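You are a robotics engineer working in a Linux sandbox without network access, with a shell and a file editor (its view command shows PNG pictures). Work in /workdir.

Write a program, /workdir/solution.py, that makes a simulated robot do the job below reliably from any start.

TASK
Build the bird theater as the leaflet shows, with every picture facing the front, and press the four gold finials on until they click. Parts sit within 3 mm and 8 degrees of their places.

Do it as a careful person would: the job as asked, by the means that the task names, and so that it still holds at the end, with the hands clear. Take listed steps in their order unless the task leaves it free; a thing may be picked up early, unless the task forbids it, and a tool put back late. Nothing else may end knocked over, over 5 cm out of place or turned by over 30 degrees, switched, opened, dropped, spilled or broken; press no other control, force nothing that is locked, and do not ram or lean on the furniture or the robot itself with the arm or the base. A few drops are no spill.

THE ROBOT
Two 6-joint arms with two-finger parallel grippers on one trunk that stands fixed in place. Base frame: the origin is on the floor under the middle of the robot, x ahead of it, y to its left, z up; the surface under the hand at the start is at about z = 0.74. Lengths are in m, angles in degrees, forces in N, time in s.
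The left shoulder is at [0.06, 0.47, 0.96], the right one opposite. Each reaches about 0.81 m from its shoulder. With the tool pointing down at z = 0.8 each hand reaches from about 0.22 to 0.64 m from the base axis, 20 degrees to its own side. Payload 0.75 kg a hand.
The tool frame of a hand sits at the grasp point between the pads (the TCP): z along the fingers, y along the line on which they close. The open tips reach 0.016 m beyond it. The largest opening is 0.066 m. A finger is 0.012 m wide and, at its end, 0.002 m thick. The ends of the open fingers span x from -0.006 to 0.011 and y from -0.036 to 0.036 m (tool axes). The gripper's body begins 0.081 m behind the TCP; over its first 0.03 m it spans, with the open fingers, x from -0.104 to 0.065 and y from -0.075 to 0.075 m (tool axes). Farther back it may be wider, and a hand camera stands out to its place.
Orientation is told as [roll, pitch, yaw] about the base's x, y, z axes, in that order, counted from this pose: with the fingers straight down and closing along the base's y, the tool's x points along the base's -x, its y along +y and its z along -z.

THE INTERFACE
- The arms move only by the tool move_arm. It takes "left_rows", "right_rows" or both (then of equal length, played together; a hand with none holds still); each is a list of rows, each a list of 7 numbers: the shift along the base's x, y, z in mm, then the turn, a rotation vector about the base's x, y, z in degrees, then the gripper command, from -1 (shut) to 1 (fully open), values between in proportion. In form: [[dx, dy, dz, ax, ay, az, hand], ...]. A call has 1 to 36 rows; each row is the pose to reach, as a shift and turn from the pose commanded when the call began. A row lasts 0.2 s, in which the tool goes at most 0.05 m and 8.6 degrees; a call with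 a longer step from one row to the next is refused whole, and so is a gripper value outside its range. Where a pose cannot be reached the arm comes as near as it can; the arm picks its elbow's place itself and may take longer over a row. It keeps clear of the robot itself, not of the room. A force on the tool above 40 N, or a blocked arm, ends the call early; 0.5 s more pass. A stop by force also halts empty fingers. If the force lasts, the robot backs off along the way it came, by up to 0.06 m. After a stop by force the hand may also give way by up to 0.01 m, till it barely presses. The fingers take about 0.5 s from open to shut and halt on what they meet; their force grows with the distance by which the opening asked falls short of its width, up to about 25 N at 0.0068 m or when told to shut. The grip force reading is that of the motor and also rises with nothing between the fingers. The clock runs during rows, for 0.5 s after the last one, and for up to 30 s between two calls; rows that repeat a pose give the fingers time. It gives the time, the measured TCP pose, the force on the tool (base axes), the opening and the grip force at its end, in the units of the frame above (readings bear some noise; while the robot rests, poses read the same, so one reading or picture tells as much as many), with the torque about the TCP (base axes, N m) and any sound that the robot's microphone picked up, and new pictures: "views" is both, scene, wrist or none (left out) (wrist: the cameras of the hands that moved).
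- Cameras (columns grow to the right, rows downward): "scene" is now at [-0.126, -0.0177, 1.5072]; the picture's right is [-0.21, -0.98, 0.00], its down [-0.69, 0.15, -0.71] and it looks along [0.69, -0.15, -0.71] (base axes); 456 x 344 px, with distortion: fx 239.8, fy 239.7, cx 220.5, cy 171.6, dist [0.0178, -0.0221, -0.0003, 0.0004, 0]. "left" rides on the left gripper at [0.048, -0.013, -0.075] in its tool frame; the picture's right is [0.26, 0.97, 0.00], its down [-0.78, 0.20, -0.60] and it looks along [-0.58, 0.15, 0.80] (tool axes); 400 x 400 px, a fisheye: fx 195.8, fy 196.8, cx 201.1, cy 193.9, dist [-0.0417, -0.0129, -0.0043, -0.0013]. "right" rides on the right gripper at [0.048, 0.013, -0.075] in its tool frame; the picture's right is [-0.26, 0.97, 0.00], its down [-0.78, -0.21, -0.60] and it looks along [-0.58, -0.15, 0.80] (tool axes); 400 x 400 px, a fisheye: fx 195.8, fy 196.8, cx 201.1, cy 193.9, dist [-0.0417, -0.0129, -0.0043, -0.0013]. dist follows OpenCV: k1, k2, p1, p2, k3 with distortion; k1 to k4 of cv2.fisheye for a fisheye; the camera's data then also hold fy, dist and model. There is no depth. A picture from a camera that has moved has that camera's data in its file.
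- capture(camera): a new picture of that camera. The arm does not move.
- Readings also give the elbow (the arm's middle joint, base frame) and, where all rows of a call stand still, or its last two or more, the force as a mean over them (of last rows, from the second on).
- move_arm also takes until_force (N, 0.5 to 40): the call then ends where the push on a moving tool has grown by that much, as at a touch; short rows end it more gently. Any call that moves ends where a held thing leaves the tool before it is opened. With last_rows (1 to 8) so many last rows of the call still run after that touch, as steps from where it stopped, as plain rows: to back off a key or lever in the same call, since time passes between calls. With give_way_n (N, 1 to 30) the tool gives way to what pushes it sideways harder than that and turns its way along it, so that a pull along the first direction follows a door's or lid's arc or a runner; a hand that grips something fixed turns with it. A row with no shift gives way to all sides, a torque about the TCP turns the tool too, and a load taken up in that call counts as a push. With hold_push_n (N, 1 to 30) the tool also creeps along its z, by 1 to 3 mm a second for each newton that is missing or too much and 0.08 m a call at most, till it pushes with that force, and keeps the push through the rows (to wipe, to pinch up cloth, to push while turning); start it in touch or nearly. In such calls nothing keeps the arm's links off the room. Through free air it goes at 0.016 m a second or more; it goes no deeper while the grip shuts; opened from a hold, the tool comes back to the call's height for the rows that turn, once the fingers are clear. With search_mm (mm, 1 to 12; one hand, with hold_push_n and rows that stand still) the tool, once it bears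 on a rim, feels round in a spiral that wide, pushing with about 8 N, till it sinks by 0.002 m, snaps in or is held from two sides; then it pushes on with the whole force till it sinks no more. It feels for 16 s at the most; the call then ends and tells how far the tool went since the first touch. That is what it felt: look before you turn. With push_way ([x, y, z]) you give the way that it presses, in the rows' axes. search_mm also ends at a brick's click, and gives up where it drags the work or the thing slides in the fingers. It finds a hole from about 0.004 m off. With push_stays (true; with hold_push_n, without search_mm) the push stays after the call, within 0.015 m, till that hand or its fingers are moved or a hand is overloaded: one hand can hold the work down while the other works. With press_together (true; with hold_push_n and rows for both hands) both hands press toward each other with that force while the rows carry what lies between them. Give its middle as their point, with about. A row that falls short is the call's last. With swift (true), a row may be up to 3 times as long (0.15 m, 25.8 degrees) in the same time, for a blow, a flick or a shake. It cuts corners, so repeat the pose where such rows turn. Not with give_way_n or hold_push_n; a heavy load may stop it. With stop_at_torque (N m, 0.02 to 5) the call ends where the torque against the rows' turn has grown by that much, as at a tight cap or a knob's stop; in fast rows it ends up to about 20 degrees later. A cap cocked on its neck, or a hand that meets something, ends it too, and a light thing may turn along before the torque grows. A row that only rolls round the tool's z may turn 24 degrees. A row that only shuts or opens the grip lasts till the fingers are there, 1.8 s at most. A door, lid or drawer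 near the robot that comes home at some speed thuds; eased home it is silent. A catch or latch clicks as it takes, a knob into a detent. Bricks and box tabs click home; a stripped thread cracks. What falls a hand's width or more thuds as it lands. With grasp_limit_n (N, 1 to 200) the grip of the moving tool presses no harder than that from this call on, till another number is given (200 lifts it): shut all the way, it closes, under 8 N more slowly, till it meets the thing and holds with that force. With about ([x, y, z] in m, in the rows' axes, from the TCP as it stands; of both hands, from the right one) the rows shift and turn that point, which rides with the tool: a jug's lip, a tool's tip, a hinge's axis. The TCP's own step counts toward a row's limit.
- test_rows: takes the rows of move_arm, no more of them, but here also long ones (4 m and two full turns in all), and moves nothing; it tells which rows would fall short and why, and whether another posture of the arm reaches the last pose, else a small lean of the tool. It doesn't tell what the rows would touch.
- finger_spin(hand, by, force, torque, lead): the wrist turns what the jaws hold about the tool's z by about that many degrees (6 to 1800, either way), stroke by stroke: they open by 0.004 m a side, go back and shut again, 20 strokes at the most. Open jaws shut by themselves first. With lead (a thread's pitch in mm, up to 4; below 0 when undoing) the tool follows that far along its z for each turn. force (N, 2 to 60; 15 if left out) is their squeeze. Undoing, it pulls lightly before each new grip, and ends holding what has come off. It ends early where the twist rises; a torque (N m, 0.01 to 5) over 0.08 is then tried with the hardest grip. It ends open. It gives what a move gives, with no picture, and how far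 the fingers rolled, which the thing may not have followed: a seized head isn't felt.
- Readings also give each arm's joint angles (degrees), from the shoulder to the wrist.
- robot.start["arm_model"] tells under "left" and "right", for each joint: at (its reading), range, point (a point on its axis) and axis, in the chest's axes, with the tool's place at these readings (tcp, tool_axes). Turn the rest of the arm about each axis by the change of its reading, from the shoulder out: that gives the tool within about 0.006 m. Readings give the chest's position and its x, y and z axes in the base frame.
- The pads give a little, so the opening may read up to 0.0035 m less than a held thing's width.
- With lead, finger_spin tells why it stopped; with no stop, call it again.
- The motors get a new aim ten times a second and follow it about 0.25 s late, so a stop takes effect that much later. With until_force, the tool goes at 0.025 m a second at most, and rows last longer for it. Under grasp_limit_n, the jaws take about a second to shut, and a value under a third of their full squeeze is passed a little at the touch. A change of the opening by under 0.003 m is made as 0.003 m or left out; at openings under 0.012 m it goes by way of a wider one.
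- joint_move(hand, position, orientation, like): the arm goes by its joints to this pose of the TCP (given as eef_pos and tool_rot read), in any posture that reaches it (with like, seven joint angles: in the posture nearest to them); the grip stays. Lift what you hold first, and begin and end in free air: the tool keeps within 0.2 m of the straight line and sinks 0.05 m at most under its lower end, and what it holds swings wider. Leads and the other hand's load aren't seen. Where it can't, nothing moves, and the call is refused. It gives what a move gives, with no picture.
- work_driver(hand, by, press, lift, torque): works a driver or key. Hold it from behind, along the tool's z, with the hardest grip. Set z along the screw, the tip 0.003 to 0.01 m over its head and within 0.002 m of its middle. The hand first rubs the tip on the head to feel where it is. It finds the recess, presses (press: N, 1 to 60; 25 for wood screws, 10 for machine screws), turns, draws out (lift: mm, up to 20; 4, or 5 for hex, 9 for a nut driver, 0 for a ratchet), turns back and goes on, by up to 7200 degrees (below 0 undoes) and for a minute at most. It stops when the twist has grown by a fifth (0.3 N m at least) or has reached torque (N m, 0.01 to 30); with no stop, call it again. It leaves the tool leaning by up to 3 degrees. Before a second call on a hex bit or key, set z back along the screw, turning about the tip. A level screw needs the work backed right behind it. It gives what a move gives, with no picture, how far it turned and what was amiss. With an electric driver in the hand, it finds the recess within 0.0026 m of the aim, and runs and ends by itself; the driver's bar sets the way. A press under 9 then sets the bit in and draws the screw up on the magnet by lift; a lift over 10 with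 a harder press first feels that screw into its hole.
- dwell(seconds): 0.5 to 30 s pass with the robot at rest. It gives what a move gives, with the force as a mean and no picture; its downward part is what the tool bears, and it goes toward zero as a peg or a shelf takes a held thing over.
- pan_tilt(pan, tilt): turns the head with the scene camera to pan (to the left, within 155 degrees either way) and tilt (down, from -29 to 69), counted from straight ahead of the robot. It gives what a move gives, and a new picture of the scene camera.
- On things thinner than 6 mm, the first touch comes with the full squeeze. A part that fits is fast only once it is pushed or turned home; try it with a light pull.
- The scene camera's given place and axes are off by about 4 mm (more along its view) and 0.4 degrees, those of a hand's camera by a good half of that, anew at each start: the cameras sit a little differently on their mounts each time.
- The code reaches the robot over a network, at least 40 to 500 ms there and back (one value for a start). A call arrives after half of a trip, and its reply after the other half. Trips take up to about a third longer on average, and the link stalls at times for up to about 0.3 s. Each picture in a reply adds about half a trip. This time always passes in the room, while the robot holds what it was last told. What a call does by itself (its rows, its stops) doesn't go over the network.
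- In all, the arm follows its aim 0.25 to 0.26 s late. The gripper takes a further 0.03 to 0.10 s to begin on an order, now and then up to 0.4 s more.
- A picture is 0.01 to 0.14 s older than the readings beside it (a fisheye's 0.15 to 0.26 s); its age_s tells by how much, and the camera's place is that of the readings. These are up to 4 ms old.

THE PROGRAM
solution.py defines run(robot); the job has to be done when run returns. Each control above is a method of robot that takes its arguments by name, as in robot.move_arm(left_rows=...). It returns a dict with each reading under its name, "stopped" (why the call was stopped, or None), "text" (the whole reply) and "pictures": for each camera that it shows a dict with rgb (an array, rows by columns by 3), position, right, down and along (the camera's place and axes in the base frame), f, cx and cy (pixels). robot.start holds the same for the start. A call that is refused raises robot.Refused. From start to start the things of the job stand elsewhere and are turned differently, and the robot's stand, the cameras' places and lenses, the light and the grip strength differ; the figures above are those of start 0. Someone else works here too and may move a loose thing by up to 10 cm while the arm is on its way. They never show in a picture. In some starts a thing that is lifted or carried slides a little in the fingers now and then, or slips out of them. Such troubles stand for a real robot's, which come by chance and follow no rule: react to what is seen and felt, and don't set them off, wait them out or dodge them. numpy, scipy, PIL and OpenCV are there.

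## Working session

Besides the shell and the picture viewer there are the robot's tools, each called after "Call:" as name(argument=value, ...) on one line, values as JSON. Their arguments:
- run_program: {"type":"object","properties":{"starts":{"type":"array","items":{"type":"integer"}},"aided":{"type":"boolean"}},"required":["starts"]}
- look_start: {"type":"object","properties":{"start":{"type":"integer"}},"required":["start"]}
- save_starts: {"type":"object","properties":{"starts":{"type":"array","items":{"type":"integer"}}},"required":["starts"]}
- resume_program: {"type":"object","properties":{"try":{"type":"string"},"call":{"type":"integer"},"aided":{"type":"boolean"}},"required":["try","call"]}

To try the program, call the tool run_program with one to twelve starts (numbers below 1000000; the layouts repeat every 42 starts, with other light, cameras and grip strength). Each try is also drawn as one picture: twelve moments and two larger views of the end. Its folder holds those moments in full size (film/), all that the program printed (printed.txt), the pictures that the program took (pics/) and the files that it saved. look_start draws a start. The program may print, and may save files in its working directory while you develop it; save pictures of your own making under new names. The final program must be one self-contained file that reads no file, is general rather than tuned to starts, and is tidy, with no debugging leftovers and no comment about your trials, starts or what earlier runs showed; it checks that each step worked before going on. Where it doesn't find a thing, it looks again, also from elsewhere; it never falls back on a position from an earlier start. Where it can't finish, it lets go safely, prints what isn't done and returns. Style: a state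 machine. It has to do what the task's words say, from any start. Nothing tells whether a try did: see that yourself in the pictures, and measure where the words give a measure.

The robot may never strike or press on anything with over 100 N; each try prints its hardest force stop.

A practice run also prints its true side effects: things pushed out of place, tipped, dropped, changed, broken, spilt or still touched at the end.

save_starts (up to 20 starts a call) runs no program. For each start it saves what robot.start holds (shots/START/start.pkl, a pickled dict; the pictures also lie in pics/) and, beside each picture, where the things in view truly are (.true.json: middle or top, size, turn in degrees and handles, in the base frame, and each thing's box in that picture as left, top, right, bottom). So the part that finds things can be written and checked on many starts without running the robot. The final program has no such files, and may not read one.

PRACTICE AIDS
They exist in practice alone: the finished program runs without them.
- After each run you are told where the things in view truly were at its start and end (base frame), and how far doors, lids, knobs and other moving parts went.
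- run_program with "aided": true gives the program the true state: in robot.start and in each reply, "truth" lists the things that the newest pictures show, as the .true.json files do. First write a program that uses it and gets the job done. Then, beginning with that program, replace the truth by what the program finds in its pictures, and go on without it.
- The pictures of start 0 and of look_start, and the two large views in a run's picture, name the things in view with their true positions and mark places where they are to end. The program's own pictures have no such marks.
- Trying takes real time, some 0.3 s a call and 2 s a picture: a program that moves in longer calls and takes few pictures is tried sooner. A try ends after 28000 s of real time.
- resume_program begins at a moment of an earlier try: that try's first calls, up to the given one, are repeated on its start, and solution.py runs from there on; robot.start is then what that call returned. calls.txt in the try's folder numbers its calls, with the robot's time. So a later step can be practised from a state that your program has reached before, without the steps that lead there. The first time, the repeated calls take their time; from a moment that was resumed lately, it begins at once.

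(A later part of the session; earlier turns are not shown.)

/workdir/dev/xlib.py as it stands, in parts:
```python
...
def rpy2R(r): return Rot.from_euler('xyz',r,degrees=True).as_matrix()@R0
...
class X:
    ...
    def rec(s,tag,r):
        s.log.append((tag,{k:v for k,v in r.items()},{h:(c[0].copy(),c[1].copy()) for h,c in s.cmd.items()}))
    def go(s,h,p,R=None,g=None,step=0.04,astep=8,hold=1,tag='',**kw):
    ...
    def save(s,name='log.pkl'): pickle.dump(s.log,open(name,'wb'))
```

View /workdir/w/a.png

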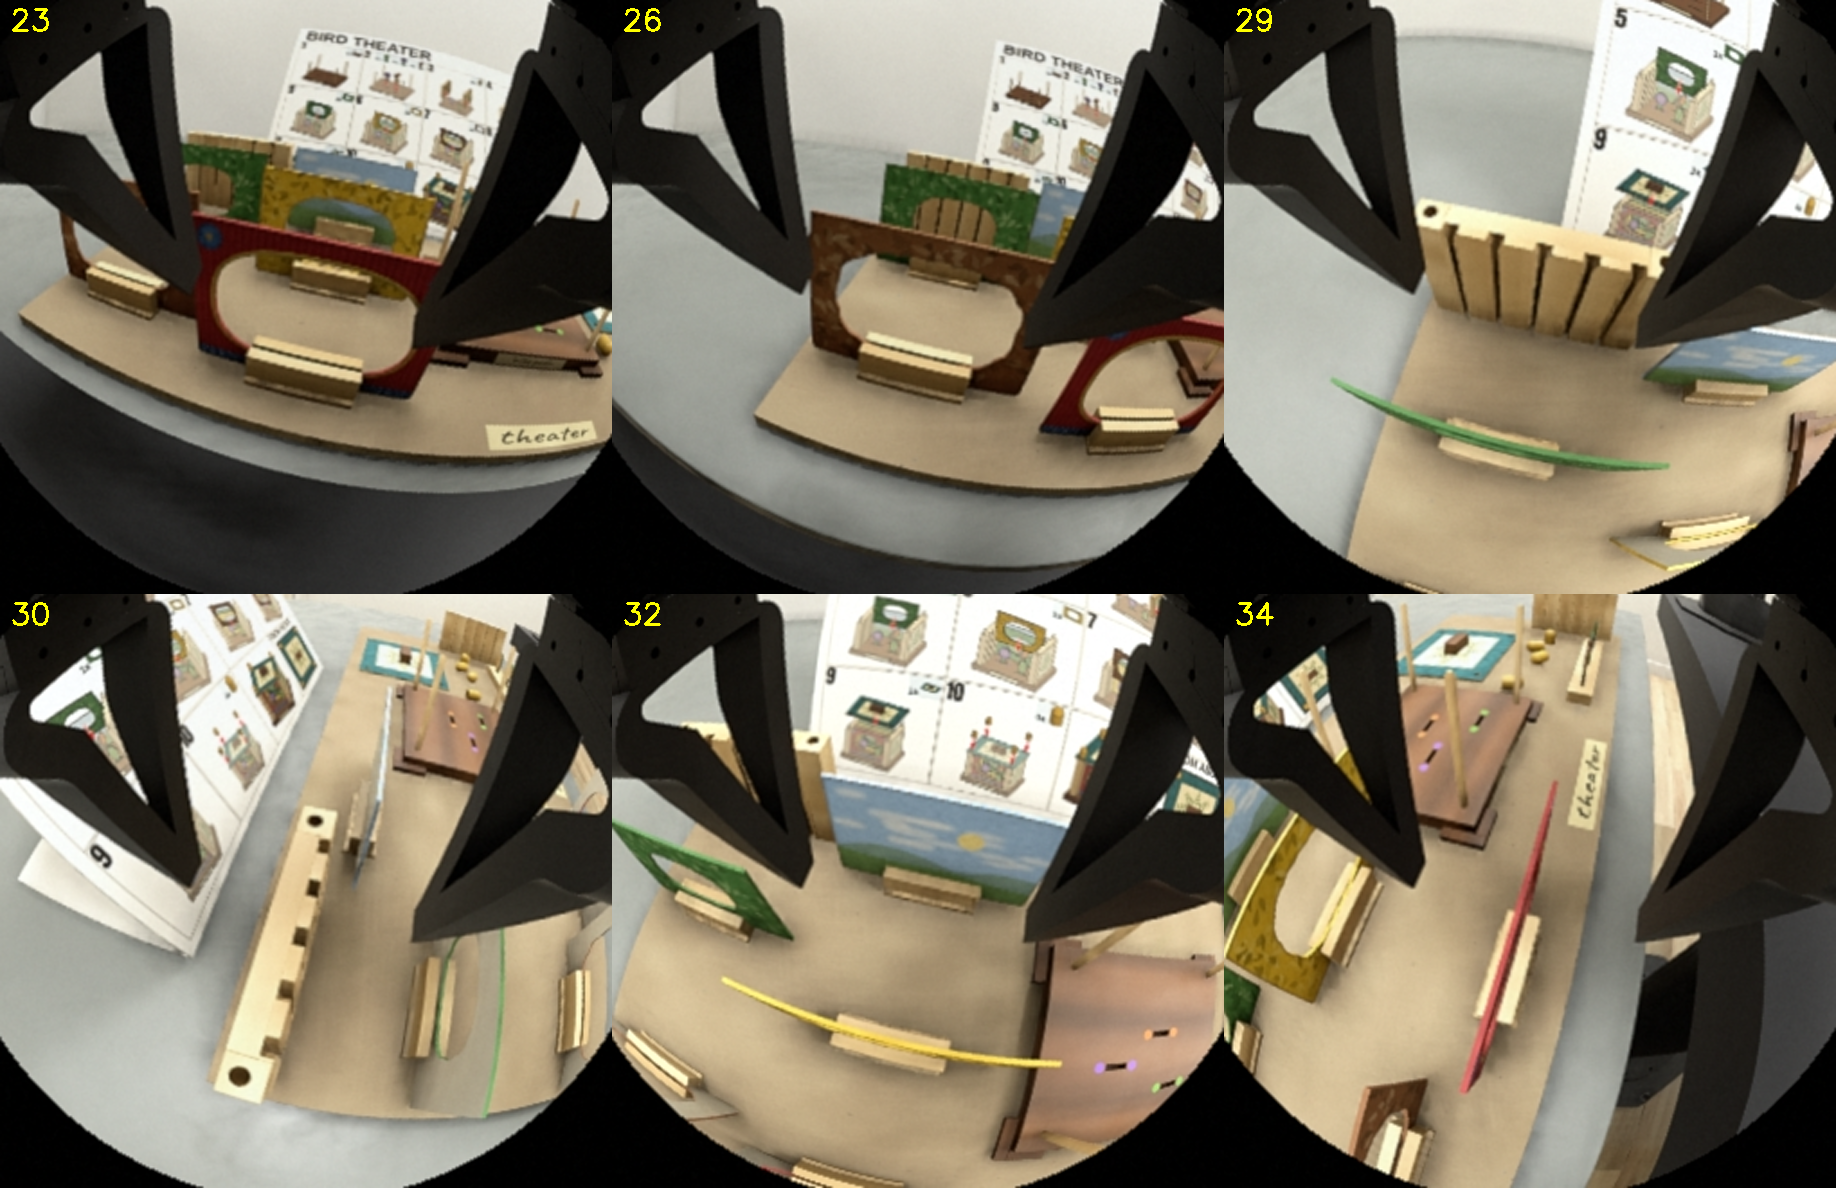

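```bash
cd /workdir; cat > dev/kin.py <<'E'
import numpy as np
from scipy.spatial.transform import Rotation as Rot
T0=np.array([[0,0,1.],[0,1,0],[-1,0,0]])
UP=np.array([0.0595,0,0.3]);FORE=0.3;TOOL=0.1997
SH={'left':np.array([0.06,0.47,0.96]),'right':np.array([0.06,-0.47,0.96])}
def Rx(a): c,s=np.cos(a),np.sin(a); return np.array([[1,0,0],[0,c,-s],[0,s,c]])
def Ry(a): c,s=np.cos(a),np.sin(a); return np.array([[c,0,s],[0,1,0],[-s,0,c]])
def Rz(a): c,s=np.cos(a),np.sin(a); return np.array([[c,-s,0],[s,c,0],[0,0,1]])
def qread(r,h):
    q=np.radians(np.array(r[h+'_joint angles'])[[0,1,3,4,5,6]])
    return q*([-1,1,1,-1,1,-1] if h=='left' else 1)
def fk(h,q,jac=False):
    A=Rz(q[0]);B=A@Ry(q[1]);e=SH[h]+B@UP;C=B@Ry(q[2]-np.pi/2);w=e+C[:,0]*FORE
    D=C@Rx(q[3]);E=D@Ry(q[4]);p=w+E[:,0]*TOOL;R=E@Rx(q[5])@T0
    if not jac: return p,R
    ax=np.array([A[:,2],A[:,1],A[:,1],C[:,0],D[:,1],E[:,0]]);pt=np.array([SH[h],SH[h],e,w,w,w])
    return p,R,np.vstack([np.cross(ax,p-pt).T,ax.T])
def ik(h,p,R,near=None):
    G=R@T0.T; w=p-G[:,0]*TOOL-SH[h]; r=np.hypot(w[0],w[1]); L=np.hypot(r,w[2]); U=np.linalg.norm(UP)
    c=(L*L-U*U-FORE**2)/(2*U*FORE)
    if abs(c)>1: return None
    bend=np.arccos(c); off=np.arctan2(UP[0],UP[2])
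    q=np.zeros(6);q[0]=np.arctan2(w[1],w[0]);q[2]=bend+off
    q[1]=np.arctan2(r,w[2])-np.arctan2(FORE*np.sin(bend),U+FORE*np.cos(bend))-off
    M=(Rz(q[0])@Ry(q[1]+q[2]-np.pi/2)).T@G
    best=None
    for s in (1,-1):
        q[4]=s*np.arccos(np.clip(M[0,0],-1,1));q[3]=np.arctan2(s*M[1,0],-s*M[2,0]);q[5]=np.arctan2(s*M[0,1],s*M[0,2])
        if near is None: return q.copy()
        d=np.abs(q-near)[3:].sum()
        if best is None or d<best[0]: best=(d,q.copy())
    return best[1]
E
cd dev; python3 -c "
from kin import *
from xlib import *
L=pickle.load(open('../runs/006_start22/log.pkl','rb'))
for t,r,c in L[:39:3]:
  for h in ('right',):
    q=qread(r,h);q2=ik(h,np.array(r[h+'_eef_pos']),rpy2R(r[h+'_tool_rot']),q);qc=ik(h,*c[h],q)
    _,_,J=fk(h,q2,True)
    print(np.degrees(q).round(0),np.degrees(q2-q).round(2),np.degrees(qc-q2).round(2),(J.T@np.r_[r[h+'_ft_force'],r[h+'_moment']]).round(2))
"
cat > e3.py <<'E'
def run(robot):
    import builtins,io
    sys.stdout=open('out.txt','w')
    x=X(robot)
    F=np.array([t['centre'] for t in robot.start['truth'] if t['name']=='theater floor'][0]);F[2]=0
    h='right'
    x.go('left',[0.3,0.35,1.0])
    rng=np.random.default_rng(0)
    for p0,R0_ in [([0.4,-0.15,0.98],[0,0,90]),([0.5,-0.0,1.0],[45,0,90])]:
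        x.go(h,p0,rpy2R(R0_),tag='home')
        q0=ik(h,np.array(p0),rpy2R(R0_))
        for a in [3,-3,2,-2,1,-1,0.5,-0.5,0,2,2.2,2.4,2.6,2.5,2.3,2.0,1.5,1.0,0.5,0,-0.2,-0.4]:
            x.go(h,*fk(h,q0+np.radians(a)*np.array([1,-.5,1,1,1,1])),tag='step')
        for i in range(4):
            r=robot.dwell(seconds=2);x.last=r;x.rec('dwell',r)
        for i in range(25):
            x.go(h,*fk(h,q0+np.radians(rng.uniform(-2,2,6))),tag='rand')
    x.go(h,F+[-0.11,0,0.95],rpy2R([0,0,0]),g=-1)
    x.go(h,F+[-0.095,0,0.80],g=-1)
    x.go(h,F+[-0.095,0,0.772],g=-1,views='both',tag='push')
    for dx in (-0.08,-0.07,-0.065,-0.06,-0.055,-0.05,-0.045):
        x.go(h,F+[dx,0,0.772],g=-1,step=0.005,views='wrist',tag='push')
    x.go(h,F+[-0.095,0,0.772],g=-1)
    x.go(h,F+[-0.095,0,0.9],g=-1,views='both')
    x.save()
E
cd ..; cat dev/xlib.py dev/kin.py dev/e3.py > solution.py
```

```text
[42. 13. 80.  0. 88. 42.] [ 0.07 -0.05  0.1  -0.04 -0.04  0.07] [-0.    0.03 -0.1   0.07  0.14 -0.01] [ 0.22 -0.43 -1.42  0.14 -0.74 -0.03]
[49. 35. 69. -0. 75. 50.] [ 0.01  0.06 -0.06 -0.02  0.07  0.05] [ 0.12  0.63 -0.15  0.12  0.15 -0.21] [-0.54 -1.24 -1.06 -0.09 -0.2   0.04]
[ 44.  27.  84.   1.  69. -46.] [ 0.04  0.03 -0.08  0.03 -0.    0.03] [ 0.33  0.46 -0.35 -1.13 -0.76  0.64] [ 0.38  0.92  2.62  0.07  1.45 -0.  ]
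[ 49.  36.  66.   1.  80. -42.] [ 0.03  0.07 -0.06  0.02  0.03  0.06] [ 0.6  -1.76 -0.22 -1.12 -0.86  0.78] [-0.29  1.61  1.3  -0.17  0.2  -0.03]
[ 29.  21. 112.   0.  48.  29.] [-0.07 -0.1   0.1   0.04 -0.06 -0.04] [ 0.23 -0.53 -0.45 -0.24  0.05  0.3 ] [-0.25  0.46 -1.61 -0.1  -1.06  0.  ]
[ 46.  -2. 136.  -0.  46.  46.] [ 0.02  0.05 -0.02 -0.09  0.03  0.12] [-0.05  0.32  0.11  0.29 -0.79 -0.35] [-0.1  -0.07 -1.85 -0.01 -0.98  0.01]
[ 43.  -6. 130.  -0.  57.  43.] [ 0.02  0.07 -0.05 -0.07 -0.02  0.12] [-0.19  0.32 -0.82  0.37 -0.2  -0.39] [ 0.32  0.93  1.27  0.12  0.13 -0.03]
[ 11.  -4. 131.   1.  55. -80.] [-0.08 -0.04 -0.    0.06 -0.05  0.04] [ 1.01 -0.88  1.51 -1.46 -2.54  1.59] [-0.12  0.01 -1.69 -0.06 -1.25  0.01]
[ 26. -16. 119.   0.  78.  26.] [-0.02  0.08 -0.06  0.02  0.03  0.01] [ 0.79 -0.29 -0.19 -0.32 -0.37  0.36] [-0.35  1.    1.33 -0.28 -0.04 -0.  ]
[ 26. -16. 118.   0.  78.  26.] [-0.03  0.07 -0.02  0.06 -0.05 -0.01] [ 0.49 -0.18  0.18 -0.36 -0.5   0.37] [ 0.13  0.55  0.52  0.12 -0.16  0.01]
[ 26. -16. 118.   0.  78.  26.] [-0.03  0.05  0.05  0.06 -0.03 -0.01] [ 0.49 -0.07  0.31 -0.36 -0.52  0.37] [ 0.05  0.48 -0.08  0.1  -0.48  0.05]
[ 26. -16. 118.   0.  78.  26.] [ 0.05 -0.04 -0.02 -0.03 -0.06 -0.01] [ 0.42  0.12  0.38 -0.27 -0.59  0.38] [ 0.12  0.21 -0.06  0.09 -0.23  0.02]
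[ 26. -16. 118.   0.  78.  26.] [-0.05 -0.06  0.   -0.03  0.04 -0.01] [ 0.42  0.14  0.46 -0.27 -0.69  0.38] [ 0.01  0.28 -0.21  0.02 -0.4  -0.  ]
```

Call:
run_program(starts=[21], aided=true)

```text
start 21: the program crashed; ended at 65 s after 54 calls; force stops 0; side effects: none; picture: runs/007_start21/film.png
truly, at the start (base frame, m): grooved wall middle [0.516, 0.17, 0.793], turned -180.0 degrees; grooved wall middle [0.325, -0.464, 0.793], turned 90.0 degrees; sky card middle [0.49, 0.035, 0.796], turned -90.0 degrees; green hedge card middle [0.43, 0.17, 0.796], turned -90.0 degrees; yellow leaf card middle [0.385, 0.035, 0.796], turned -90.0 degrees; brown leaf card middle [0.305, 0.17, 0.796], turned -90.0 degrees; red curtain card middle [0.279, 0.035, 0.797], turned -90.0 degrees; robin cutout middle [0.285, -0.264, 0.785], turned -90.0 degrees; purple flower cutout middle [0.285, -0.325, 0.78], turned -90.0 degrees; fern cutout middle [0.285, -0.385, 0.778], turned -90.0 degrees; theater roof middle [0.46, -0.33, 0.761], turned -90.0 degrees; gold finial middle [0.347, -0.255, 0.761], turned -90.0 degrees; gold finial middle [0.347, -0.303, 0.761], turned -90.0 degrees; gold finial middle [0.347, -0.351, 0.761], turned -90.0 degrees; gold finial middle [0.347, -0.399, 0.761], turned -90.0 degrees; theater floor middle [0.395, -0.13, 0.807], turned -90.0 degrees
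truly, at the end (base frame, m): grooved wall middle [0.516, 0.17, 0.793], turned -180.0 degrees; grooved wall middle [0.325, -0.464, 0.793], turned 90.0 degrees; sky card middle [0.49, 0.035, 0.796], turned -90.0 degrees; green hedge card middle [0.43, 0.17, 0.796], turned -90.0 degrees; yellow leaf card middle [0.385, 0.035, 0.796], turned -90.0 degrees; brown leaf card middle [0.305, 0.17, 0.796], turned -90.0 degrees; red curtain card middle [0.279, 0.035, 0.797], turned -90.0 degrees; robin cutout middle [0.285, -0.264, 0.785], turned -90.0 degrees; purple flower cutout middle [0.285, -0.325, 0.78], turned -90.0 degrees; fern cutout middle [0.285, -0.385, 0.778], turned -90.0 degrees; theater roof middle [0.46, -0.33, 0.761], turned -90.0 degrees; gold finial middle [0.347, -0.255, 0.761], turned -90.0 degrees; gold finial middle [0.347, -0.303, 0.761], turned -90.0 degrees; gold finial middle [0.347, -0.351, 0.761], turned -90.0 degrees; gold finial middle [0.347, -0.399, 0.761], turned -90.0 degrees; theater floor middle [0.395, -0.13, 0.807], turned -90.0 degrees
Traceback (most recent call last):
  File "solution.py", line 78, in run
    x.go(h,*fk(h,q0+np.radians(a)*np.array([1,-.5,1,1,1,1])),tag='step')
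                 ~~^~~~~~~~~~~~~~~~~~~~~~~~~~~~~~~~~~~~~~~~
TypeError: unsupported operand type(s) for +: 'NoneType' and 'float'
```

```bash
cd /workdir; sed -i 's/(\[0.5,-0.0,1.0\],\[45,0,90\])/([0.5,-0.05,0.95],[0,45,90])/; s/(\[0.5,-0.05,0.95\],\[0,45,90\])/([0.5,-0.05,0.95],[0,-45,90])/' dev/e3.py; cd dev; python3 -c "
from kin import *
from xlib import *
R=rpy2R([0,-45,90]);print(R, np.degrees(ik('right',np.array([0.5,-0.05,0.95]),R)))"; cd ..;  cat dev/xlib.py dev/kin.py dev/e3.py > solution.py
```

```text
[[-0.     -1.      0.    ]
 [-0.7071  0.      0.7071]
 [-0.7071  0.     -0.7071]] [ 32.359   37.3832  66.3152  44.9967  57.6463 -76.288 ]
```

Call:
run_program(starts=[21], aided=true)

```text
start 21: the program ran to its end; ended at 144 s after 117 calls; force stops 0; side effects: none; picture: runs/008_start21/film.png
truly, at the start (base frame, m): grooved wall middle [0.516, 0.17, 0.793], turned -180.0 degrees; grooved wall middle [0.325, -0.464, 0.793], turned 90.0 degrees; sky card middle [0.49, 0.035, 0.796], turned -90.0 degrees; green hedge card middle [0.43, 0.17, 0.796], turned -90.0 degrees; yellow leaf card middle [0.385, 0.035, 0.796], turned -90.0 degrees; brown leaf card middle [0.305, 0.17, 0.796], turned -90.0 degrees; red curtain card middle [0.279, 0.035, 0.797], turned -90.0 degrees; robin cutout middle [0.285, -0.264, 0.785], turned -90.0 degrees; purple flower cutout middle [0.285, -0.325, 0.78], turned -90.0 degrees; fern cutout middle [0.285, -0.385, 0.778], turned -90.0 degrees; theater roof middle [0.46, -0.33, 0.761], turned -90.0 degrees; gold finial middle [0.347, -0.255, 0.761], turned -90.0 degrees; gold finial middle [0.347, -0.303, 0.761], turned -90.0 degrees; gold finial middle [0.347, -0.351, 0.761], turned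 -90.0 degrees; gold finial middle [0.347, -0.399, 0.761], turned -90.0 degrees; theater floor middle [0.395, -0.13, 0.807], turned -90.0 degrees
truly, at the end (base frame, m): grooved wall middle [0.523, 0.176, 0.793], turned -179.0 degrees; grooved wall middle [0.343, -0.462, 0.793], turned 91.0 degrees; sky card middle [0.502, 0.04, 0.796], turned -89.0 degrees; green hedge card middle [0.439, 0.174, 0.796], turned -89.0 degrees; yellow leaf card middle [0.395, 0.038, 0.796], turned -89.0 degrees; brown leaf card middle [0.312, 0.171, 0.796], turned -89.0 degrees; red curtain card middle [0.292, 0.036, 0.796], turned -89.0 degrees; robin cutout middle [0.303, -0.263, 0.785], turned -89.0 degrees; purple flower cutout middle [0.304, -0.324, 0.78], turned -89.0 degrees; fern cutout middle [0.305, -0.384, 0.779], turned -89.0 degrees; theater roof middle [0.476, -0.326, 0.761], turned -89.0 degrees; gold finial middle [0.362, -0.253, 0.761], turned -89.0 degrees; gold finial middle [0.363, -0.301, 0.761], turned -89.0 degrees; gold finial middle [0.363, -0.349, 0.761], turned -89.0 degrees; gold finial middle [0.364, -0.397, 0.761], turned -89.0 degrees; theater floor middle [0.408, -0.126, 0.807], turned -89.0 degrees
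```

```bash
cd /workdir
tail -12 runs/008_start21/out.txt | cut -c1-200; cd dev; python3 -c "
from kin import *
from xlib import *
L=pickle.load(open('../runs/008_start21/log.pkl','rb'))
h='right'
for t,r,c in L[53:80]:
    q=qread(r,h);q2=ik(h,np.array(r[h+'_eef_pos']),rpy2R(r[h+'_tool_rot']),q);qc=ik(h,*c[h],q)
    if t=='home': q0=qc
    _,_,J=fk(h,q2,True)
    print(t,np.degrees(qc-q0)[0].round(1),np.degrees(qc-q2).round(2),(J.T@np.r_[r[h+'_ft_force'],r[h+'_moment']]).round(2))
for t,r,c in L[-10:]:
    print(r[h+'_eef_pos'],[(x['centre'],x['yaw']) for x in r.get('truth',[]) if 'floor' in x['name']])
"
```

```text
 right t 129.3 cmd [ 0.285 -0.13   0.95 ] err mm [ 0.2 -0.7 -7.9] rot [-1.1  0.2  0. ] F [3.5, 4.9, -1.9] op 0.0 
 right t 130.8 cmd [ 0.3  -0.13  0.8 ] err mm [-0.5  1.5  5.1] rot [ 0.3 -0.6 -0.1] F [-0.3, -0.2, 2.5] op 0.0 
push right t 131.8 cmd [ 0.3   -0.13   0.772] err mm [-0.2  1.6  6.3] rot [ 0.5 -0.7 -0.1] F [0.9, 1.6, 2.3] op 0.0 
push right t 133.3 cmd [ 0.315 -0.13   0.772] err mm [-3.6 -4.4  2.7] rot [-0.  -0.4 -0.1] F [-5.0, -5.7, 0.6] op 0.0 
push right t 134.7 cmd [ 0.325 -0.13   0.772] err mm [-8.6 -3.6  4.5] rot [-0.2  0.  -1.5] F [-14.0, -10.0, 7.8] op 0.0 
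push right t 136.0 cmd [ 0.33  -0.13   0.772] err mm [-11.5  -3.3   6.3] rot [-0.2  0.2 -2.3] F [-17.9, -11.7, 11.9] op 0.0 
push right t 137.2 cmd [ 0.335 -0.13   0.772] err mm [-14.2  -2.7   6.9] rot [-0.29  0.41 -3.6 ] F [-22.9, -15.7, 16.6] op 0.0 
push right t 138.4 cmd [ 0.34  -0.13   0.772] err mm [-15.8  -1.4   8. ] rot [-0.18  0.61 -4.5 ] F [-26.8, -17.1, 19.5] op 0.0 
push right t 139.6 cmd [ 0.345 -0.13   0.772] err mm [-12.6   0.5   5.5] rot [-0.09  0.4  -2.6 ] F [-17.2, -7.9, 11.5] op 0.0 
push right t 140.8 cmd [ 0.35  -0.13   0.772] err mm [-14.7   0.8   7.5] rot [ 0.01  0.4  -3.3 ] F [-24.9, -13.1, 17.5] op 0.0 
 right t 142.2 cmd [ 0.3   -0.13   0.772] err mm [ 1.1 -4.9 -4.7] rot [-0.8  0.  -0.1] F [6.3, 5.1, 0.8] op 0.0 
 right t 143.8 cmd [ 0.3  -0.13  0.9 ] err mm [ -2.5  -5.7 -14.9] rot [-1.8   0.7  -0.19] F [-0.2, -0.5, -4.0] op 0.0 
home 0.0 [ 0.24 -0.33  0.09 -0.44 -1.83 -0.03] [ 0.94 -0.04  2.19 -0.4   2.04 -0.03]
step 3.0 [ 0.37 -1.87  0.63 -0.34 -0.8   0.37] [-1.1  -0.21 -2.03  0.28 -1.74 -0.03]
step -3.0 [ 0.37 -0.51  0.07 -0.96 -1.82  0.46] [ 0.58  0.72  2.36 -0.36  1.82  0.07]
step 2.0 [ 0.46 -2.69  0.53 -0.25 -0.71  0.32] [-1.22  0.66 -1.91  0.14 -2.11 -0.07]
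step -2.0 [ 0.42 -0.7  -0.53 -1.18 -1.69  0.43] [ 1.48  1.08  2.41 -0.27  1.78  0.03]
step 1.0 [ 0.55 -2.17  0.21 -0.4  -0.67  0.53] [-1.24 -0.02 -2.23  0.22 -2.03 -0.08]
step -1.0 [ 0.32 -1.17  0.05 -0.65 -1.81  0.2 ] [ 1.21  1.17  2.44 -0.35  1.77  0.02]
step 0.5 [ 0.52 -1.93  0.71 -0.58 -1.02  0.4 ] [-0.99 -0.02 -1.77  0.18 -1.69 -0.01]
step -0.5 [ 0.22 -1.39 -0.06 -0.8  -1.47  0.39] [ 0.32  0.55  1.22 -0.29  0.89  0.01]
step 0.0 [ 0.42 -1.73  0.65 -0.4  -1.1   0.44] [-0.59 -0.01 -0.6  -0.02 -0.63 -0.01]
step 2.0 [ 0.41 -2.59  0.84 -0.26 -0.93  0.27] [-0.9   0.49 -1.96  0.23 -2.04 -0.05]
step 2.2 [ 0.34 -2.64  0.47 -0.27 -0.75  0.33] [-1.71  0.21 -2.34  0.2  -2.18 -0.04]
step 2.4 [ 0.43 -2.44 -0.11 -0.76 -0.52  0.51] [-1.65  0.37 -2.38  0.29 -2.27 -0.  ]
step 2.6 [ 0.46 -2.66  0.33 -0.41 -1.3   0.21] [-0.58  1.56  0.21 -0.32 -0.74 -0.04]
step 2.5 [ 0.37 -2.57  0.22 -0.58 -1.37  0.22] [ 0.13  1.61  1.4  -0.42  0.32  0.01]
step 2.3 [ 0.2  -2.38 -0.02 -0.74 -1.21  0.02] [-0.4   1.58 -0.05 -0.08 -0.72  0.04]
step 2.0 [ 0.22 -2.24 -0.06 -0.75 -1.25  0.07] [-0.14  0.99 -0.13  0.03 -0.47  0.03]
step 1.5 [ 0.13 -1.93 -0.37 -0.88 -1.43 -0.18] [ 0.62  1.63  1.52 -0.29  0.66  0.03]
step 1.0 [ 0.18 -1.66 -0.3  -0.81 -1.41  0.14] [ 0.69  1.9   2.11 -0.42  1.04  0.06]
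step 0.5 [ 0.21 -1.45  0.22 -0.72 -1.66 -0.17] [ 0.63  1.02  2.13 -0.41  1.31  0.04]
step 0.0 [ 0.07 -1.12 -0.25 -0.93 -1.32  0.3 ] [ 0.9   0.44  1.79 -0.2   1.46  0.05]
step -0.2 [ 0.08 -1.08 -0.08 -0.66 -1.53  0.09] [ 0.77  1.2   2.19 -0.4   1.44  0.02]
step -0.4 [ 0.19 -0.95 -0.03 -0.63 -1.61 -0.04] [ 0.48  1.24  2.29 -0.45  1.44  0.05]
dwell -0.4 [ 0.19 -1.01  0.18 -0.53 -1.59 -0.11] [ 0.95  0.71  1.69 -0.18  1.23  0.04]
dwell -0.4 [ 0.21 -0.94  0.12 -0.59 -1.38 -0.06] [ 0.77  0.74  1.38 -0.19  0.97 -0.  ]
dwell -0.4 [ 0.22 -0.99  0.27 -0.54 -1.43 -0.08] [0.75 0.03 0.63 0.08 0.68 0.04]
dwell -0.4 [ 0.24 -0.98  0.36 -0.47 -1.42 -0.16] [ 0.28 -0.13  0.5  -0.03  0.57  0.01]
[0.2998, -0.1284, 0.7783] []
[0.3114, -0.1344, 0.7747] []
[0.3164, -0.1336, 0.7765] []
[0.3185, -0.1333, 0.7783] [([0.397, -0.13, 0.809], -90.0)]
[0.3208, -0.1327, 0.7789] [([0.398, -0.13, 0.81], -90.0)]
[0.3242, -0.1314, 0.78] [([0.4, -0.129, 0.81], -90.0)]
[0.3324, -0.1295, 0.7775] []
[0.3353, -0.1292, 0.7795] [([0.411, -0.126, 0.81], -89.0)]
[0.3011, -0.1349, 0.7673] []
[0.2975, -0.1357, 0.8851] [([0.408, -0.126, 0.807], -89.0)]
```

```bash
cd /workdir/dev; python3 -c "
from kin import *
from xlib import *
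L=pickle.load(open('../runs/008_start21/log.pkl','rb'))
h='right'
for t,r,c in L[1:28]:
    q=qread(r,h);q2=ik(h,np.array(r[h+'_eef_pos']),rpy2R(r[h+'_tool_rot']),q);qc=ik(h,*c[h],q)
    if t=='home': q0=qc
    _,_,J=fk(h,q2,True)
    print(t,r['t'],np.degrees(qc-q0)[0].round(1),np.degrees(q2-q0).round(2),np.degrees(qc-q2).round(2),(J.T@np.r_[r[h+'_ft_force'],r[h+'_moment']]).round(2))
print(set(l.split(':')[0] for t,r,c in L for l in r['text'].split('\n')))
print(set(k for t,r,c in L for k in r))
"
```

```text
home 5.3 0.0 [-0.48 -0.05  0.02  1.04  0.85 -0.2 ] [ 0.48  0.05 -0.02 -1.04 -0.85  0.2 ] [-0.11  0.99  3.08 -0.03  1.83  0.03]
step 6.5 3.0 [ 2.49 -0.02  1.88  3.85  3.81  2.38] [ 0.51 -1.48  1.12 -0.85 -0.81  0.62] [-0.38 -0.87 -2.31 -0.12 -1.5  -0.01]
step 7.9 -3.0 [-3.54  1.43 -3.14 -1.47 -1.49 -3.75] [ 0.54  0.07  0.14 -1.53 -1.51  0.75] [0.14 0.71 2.57 0.15 1.9  0.02]
step 9.1 2.0 [1.41 1.23 1.1  2.82 2.78 1.36] [ 0.59 -2.23  0.9  -0.82 -0.78  0.64] [-0.17  0.08 -2.89 -0.05 -2.36 -0.04]
step 10.3 -2.0 [-2.32  1.25 -2.01 -0.7  -0.35 -2.64] [ 0.32 -0.25  0.01 -1.3  -1.65  0.64] [-0.31  1.14  2.42 -0.09  1.52  0.03]
step 11.5 1.0 [0.43 1.25 0.   1.7  1.96 0.27] [ 0.57 -1.75  1.   -0.7  -0.96  0.73] [-0.35 -0.15 -2.09 -0.16 -1.7  -0.04]
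step 12.5 -1.0 [-1.45  1.18 -1.08  0.19  0.41 -1.37] [ 0.45 -0.68  0.08 -1.19 -1.41  0.37] [0.28 1.3  2.46 0.21 1.46 0.02]
step 13.5 0.5 [-0.21  1.22 -0.11  1.42  1.13 -0.36] [ 0.71 -1.47  0.61 -0.92 -0.63  0.86] [ 0.12 -0.58 -2.61  0.01 -1.92 -0.06]
step 14.5 -0.5 [-0.87  1.24 -0.7   0.64  1.05 -0.83] [ 0.37 -0.99  0.2  -1.14 -1.55  0.33] [0.46 1.46 2.19 0.24 1.14 0.01]
step 15.4 0.0 [-0.73  1.24 -0.79  1.    1.09 -0.74] [ 0.73 -1.24  0.79 -1.   -1.09  0.74] [ 0.02  0.45  0.26 -0.03 -0.14 -0.02]
step 16.4 2.0 [1.14 1.11 0.96 3.01 2.98 1.08] [ 0.86 -2.11  1.04 -1.01 -0.98  0.92] [-0.32 -0.24 -2.4  -0.15 -1.91 -0.06]
step 17.5 2.2 [1.45 1.13 1.28 3.04 3.05 1.4 ] [ 0.75 -2.23  0.92 -0.84 -0.85  0.8 ] [-0.09 -0.18 -2.69 -0.04 -2.08 -0.03]
step 18.5 2.4 [1.79 0.89 1.73 3.13 3.03 1.63] [ 0.61 -2.09  0.67 -0.73 -0.63  0.77] [ 0.36  0.37 -1.64  0.15 -1.62 -0.  ]
step 19.5 2.6 [1.86 0.79 1.92 3.64 3.16 1.64] [ 0.74 -2.09  0.68 -1.04 -0.56  0.96] [ 0.12 -0.01 -2.16  0.06 -1.84 -0.02]
step 20.5 2.5 [1.86 0.8  1.89 3.64 3.32 1.65] [ 0.64 -2.05  0.61 -1.14 -0.82  0.85] [ 0.18  0.59 -0.95  0.03 -1.22  0.  ]
step 21.4 2.3 [1.79 0.75 1.9  3.56 3.29 1.59] [ 0.51 -1.9   0.4  -1.26 -0.99  0.71] [-0.28  1.36  0.79 -0.18 -0.22 -0.01]
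step 22.4 2.0 [1.63 0.76 1.71 3.06 3.12 1.59] [ 0.37 -1.76  0.29 -1.06 -1.12  0.41] [ 0.14  1.04  0.37  0.03 -0.13  0.02]
step 23.4 1.5 [1.09 0.76 1.31 2.73 2.84 1.15] [ 0.41 -1.51  0.19 -1.23 -1.34  0.35] [-0.08  1.15  1.11 -0.09  0.4  -0.  ]
step 24.4 1.0 [0.69 0.7  1.11 2.01 2.11 0.81] [ 0.31 -1.2  -0.11 -1.01 -1.11  0.19] [0.05 1.11 1.84 0.06 1.02 0.04]
step 25.4 0.5 [ 0.19  0.69  0.27  1.84  1.85 -0.09] [ 0.31 -0.94  0.23 -1.34 -1.35  0.59] [0.18 1.32 2.52 0.07 1.46 0.01]
step 26.4 0.0 [-0.32  0.73 -0.14  1.28  1.23 -0.56] [ 0.32 -0.73  0.14 -1.28 -1.23  0.56] [0.18 0.52 1.08 0.1  0.74 0.02]
step 27.4 -0.2 [-0.48  0.7  -0.22  1.08  1.11 -0.59] [ 0.28 -0.6   0.02 -1.28 -1.31  0.39] [0.39 0.8  2.11 0.16 1.37 0.01]
step 28.3 -0.4 [-0.66  0.67 -0.62  0.81  0.98 -0.75] [ 0.26 -0.47  0.22 -1.21 -1.38  0.35] [-0.22  0.88  2.61 -0.1   1.76 -0.01]
dwell 31.0 -0.4 [-0.67  0.71 -0.77  0.74  1.   -0.65] [ 0.27 -0.51  0.37 -1.14 -1.4   0.25] [0.04 0.49 1.29 0.07 0.85 0.03]
dwell 33.6 -0.4 [-0.72  0.75 -0.88  0.82  1.01 -0.71] [ 0.32 -0.55  0.48 -1.22 -1.41  0.31] [ 0.07  0.05  0.68  0.04  0.6  -0.01]
dwell 36.1 -0.4 [-0.7   0.8  -0.96  0.75  0.97 -0.68] [ 0.3  -0.6   0.56 -1.15 -1.37  0.28] [ 0.08  0.16  0.97  0.02  0.76 -0.01]
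dwell 38.7 -0.4 [-0.74  0.79 -0.97  0.82  0.92 -0.73] [ 0.34 -0.59  0.57 -1.22 -1.32  0.33] [-0.06  0.27  0.72 -0.    0.5   0.02]
{'t', 'right_finger_force', "left joints allow a turn about the tool's z of", 'chest position', 'right_tool_rot', 'left_elbow', 'right_elbow', 'left_finger_force', 'right_moment', 'chest axes', 'right_opening', 'head pan, tilt', 'left_eef_pos', 'left_tool_rot', 'right_mean force', 'right_joint angles', 'left_mean force', 'right_eef_pos', 'left_joint angles', "right joints allow a turn about the tool's z of", 'left_moment', 'left_ft_force', 'right_ft_force', 'left_opening'}
{'t', 'right_finger_force', "left joints allow a turn about the tool's z of", 'chest position', 'text', 'right_tool_rot', 'left_elbow', 'right_elbow', 'left_finger_force', 'right_moment', 'chest axes', 'right_opening', 'head pan, tilt', 'left_eef_pos', 'left_tool_rot', 'right_mean force', 'right_joint angles', 'left_mean force', 'right_eef_pos', 'left_joint angles', "right joints allow a turn about the tool's z of", 'left_moment', 'pictures', 'left_ft_force', 'stopped', 'right_ft_force', 'left_opening', 'truth'}
```

```bash
cd /workdir/dev; cat > e4.py <<'E'
def run(robot):
    sys.stdout=open('out.txt','w')
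    x=X(robot)
    h='right'
    x.go('left',[0.3,0.35,1.0])
    p0=np.array([0.42,-0.1,0.92]);R=rpy2R([0,-30,90])
    x.go(h,p0+[0,0,0.03],R,tag='home')
    x.go(h,p0,R,tag='home')
    for i in range(10): x.go(h,p0,R,tag='zero')
    for ax in (0,1,2):
        d=np.eye(3)[ax]*0.001*(-1 if ax==2 else 1)
        for i in list(range(1,25))+list(range(23,-1,-1)):
            x.go(h,p0+d*i*(1 if ax==2 else 0.5),R,tag='ax%d'%ax)
    for k in range(6):
        x.go(h,p0+[0,0,0.04],R,tag='up')
        x.go(h,p0,R,tag='down',step=0.01,hold=3)
    x.save()
E
cd ..; cat dev/xlib.py dev/kin.py dev/e4.py > solution.py
```

```text
(no output)
```

Call:
run_program(starts=[21])

```text
start 21: the program ran to its end; ended at 179 s after 169 calls; force stops 0; side effects: none; picture: runs/009_start21/film.png
truly, at the start (base frame, m): grooved wall middle [0.516, 0.17, 0.793], turned -180.0 degrees; grooved wall middle [0.325, -0.464, 0.793], turned 90.0 degrees; sky card middle [0.49, 0.035, 0.796], turned -90.0 degrees; green hedge card middle [0.43, 0.17, 0.796], turned -90.0 degrees; yellow leaf card middle [0.385, 0.035, 0.796], turned -90.0 degrees; brown leaf card middle [0.305, 0.17, 0.796], turned -90.0 degrees; red curtain card middle [0.279, 0.035, 0.797], turned -90.0 degrees; robin cutout middle [0.285, -0.264, 0.785], turned -90.0 degrees; purple flower cutout middle [0.285, -0.325, 0.78], turned -90.0 degrees; fern cutout middle [0.285, -0.385, 0.778], turned -90.0 degrees; theater roof middle [0.46, -0.33, 0.761], turned -90.0 degrees; gold finial middle [0.347, -0.255, 0.761], turned -90.0 degrees; gold finial middle [0.347, -0.303, 0.761], turned -90.0 degrees; gold finial middle [0.347, -0.351, 0.761], turned -90.0 degrees; gold finial middle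 [0.347, -0.399, 0.761], turned -90.0 degrees; theater floor middle [0.395, -0.13, 0.807], turned -90.0 degrees
truly, at the end (base frame, m): grooved wall middle [0.516, 0.17, 0.793], turned -180.0 degrees; grooved wall middle [0.325, -0.464, 0.793], turned 90.0 degrees; sky card middle [0.49, 0.035, 0.796], turned -90.0 degrees; green hedge card middle [0.43, 0.17, 0.796], turned -90.0 degrees; yellow leaf card middle [0.385, 0.035, 0.796], turned -90.0 degrees; brown leaf card middle [0.305, 0.17, 0.796], turned -90.0 degrees; red curtain card middle [0.279, 0.035, 0.797], turned -90.0 degrees; robin cutout middle [0.285, -0.264, 0.785], turned -90.0 degrees; purple flower cutout middle [0.285, -0.325, 0.78], turned -90.0 degrees; fern cutout middle [0.285, -0.385, 0.778], turned -90.0 degrees; theater roof middle [0.46, -0.33, 0.761], turned -90.0 degrees; gold finial middle [0.347, -0.255, 0.761], turned -90.0 degrees; gold finial middle [0.347, -0.303, 0.761], turned -90.0 degrees; gold finial middle [0.347, -0.351, 0.761], turned -90.0 degrees; gold finial middle [0.347, -0.399, 0.761], turned -90.0 degrees; theater floor middle [0.395, -0.13, 0.807], turned -90.0 degrees
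```

```bash
cd /workdir/dev; python3 -c "import matplotlib" ; python3 -c "import numba"; which gcc g++ cc; cat >> viz.py <<'E'
def plot(series,w=900,h=160,title='',x=None,dots=False):
    im=np.full((h,w,3),255,np.uint8); S=[np.asarray(s,float) for s in series]
    lo=min(np.nanmin(s) for s in S);hi=max(np.nanmax(s) for s in S)+1e-9
    for s,c in zip(S,[(200,0,0),(0,0,220),(0,150,0),(0,0,0),(200,0,200),(0,160,200)]):
        xs=np.arange(len(s)) if x is None else np.asarray(x,float)
        pts=np.stack([60+(xs-xs.min())/(np.ptp(xs)+1e-9)*(w-70),h-8-(s-lo)/(hi-lo)*(h-16)],1)
        pts=pts[np.isfinite(pts).all(1)]
        if dots:
            for p in pts: cv2.circle(im,(int(p[0]),int(p[1])),2,c,-1)
        else: cv2.polylines(im,[(pts*16).astype(np.int32)],False,c,1,cv2.LINE_AA,4)
    cv2.putText(im,'%.2f'%hi,(2,14),0,.45,(0,0,0));cv2.putText(im,'%.2f'%lo,(2,h-4),0,.45,(0,0,0));cv2.putText(im,title,(2,h//2),0,.45,(0,0,0))
    cv2.line(im,(0,h-1),(w,h-1),(128,128,128)); return im
E
python3 -c "
from kin import *
from xlib import *
from viz import *
L=pickle.load(open('../runs/009_start21/log.pkl','rb'))
h='right';Q=[];C=[]
for t,r,c in L[2:-12]:
    q=qread(r,h);Q.append(ik(h,np.array(r[h+'_eef_pos']),rpy2R(r[h+'_tool_rot']),q));C.append(ik(h,*c[h],q))
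Q=np.degrees(Q);C=np.degrees(C)
cv2.imwrite('../w/a.png',np.vstack([plot([C[:,j],Q[:,j]],1200,150,'q%d'%(j+1)) for j in range(6)]))
for t,r,c in L[-12:]: print(t,r[h+'_eef_pos'],r[h+'_tool_rot'])
"
```

```text
up [0.4179, -0.1025, 0.9385] [3.7, -28.8, 88.6]
down [0.4203, -0.1008, 0.9254] [1.1, -30.5, 90.0]
up [0.4177, -0.1022, 0.9379] [3.6, -28.9, 88.7]
down [0.42, -0.1006, 0.925] [1.1, -30.5, 90.0]
up [0.418, -0.1021, 0.9384] [3.7, -28.8, 88.7]
down [0.421, -0.0993, 0.9248] [1.1, -30.5, 90.0]
up [0.4174, -0.1018, 0.9378] [3.7, -28.8, 88.8]
down [0.4193, -0.1005, 0.9245] [1.2, -30.4, 90.0]
up [0.4165, -0.1028, 0.9389] [3.7, -28.8, 88.8]
down [0.4201, -0.1003, 0.9243] [1.2, -30.4, 90.0]
up [0.4174, -0.1025, 0.9374] [3.7, -28.8, 88.8]
down [0.4199, -0.1006, 0.9254] [1.1, -30.5, 90.0]Traceback (most recent call last):
  File "<string>", line 1, in <module>
    import matplotlib
ModuleNotFoundError: No module named 'matplotlib'
Traceback (most recent call last):
  File "<string>", line 1, in <module>
    import numba
ModuleNotFoundError: No module named 'numba'
which: no gcc in (/usr/local/sbin:/usr/local/bin:/usr/sbin:/usr/bin:/sbin:/bin)
which: no g++ in (/usr/local/sbin:/usr/local/bin:/usr/sbin:/usr/bin:/sbin:/bin)
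which: no cc in (/usr/local/sbin:/usr/local/bin:/usr/sbin:/usr/bin:/sbin:/bin)
```

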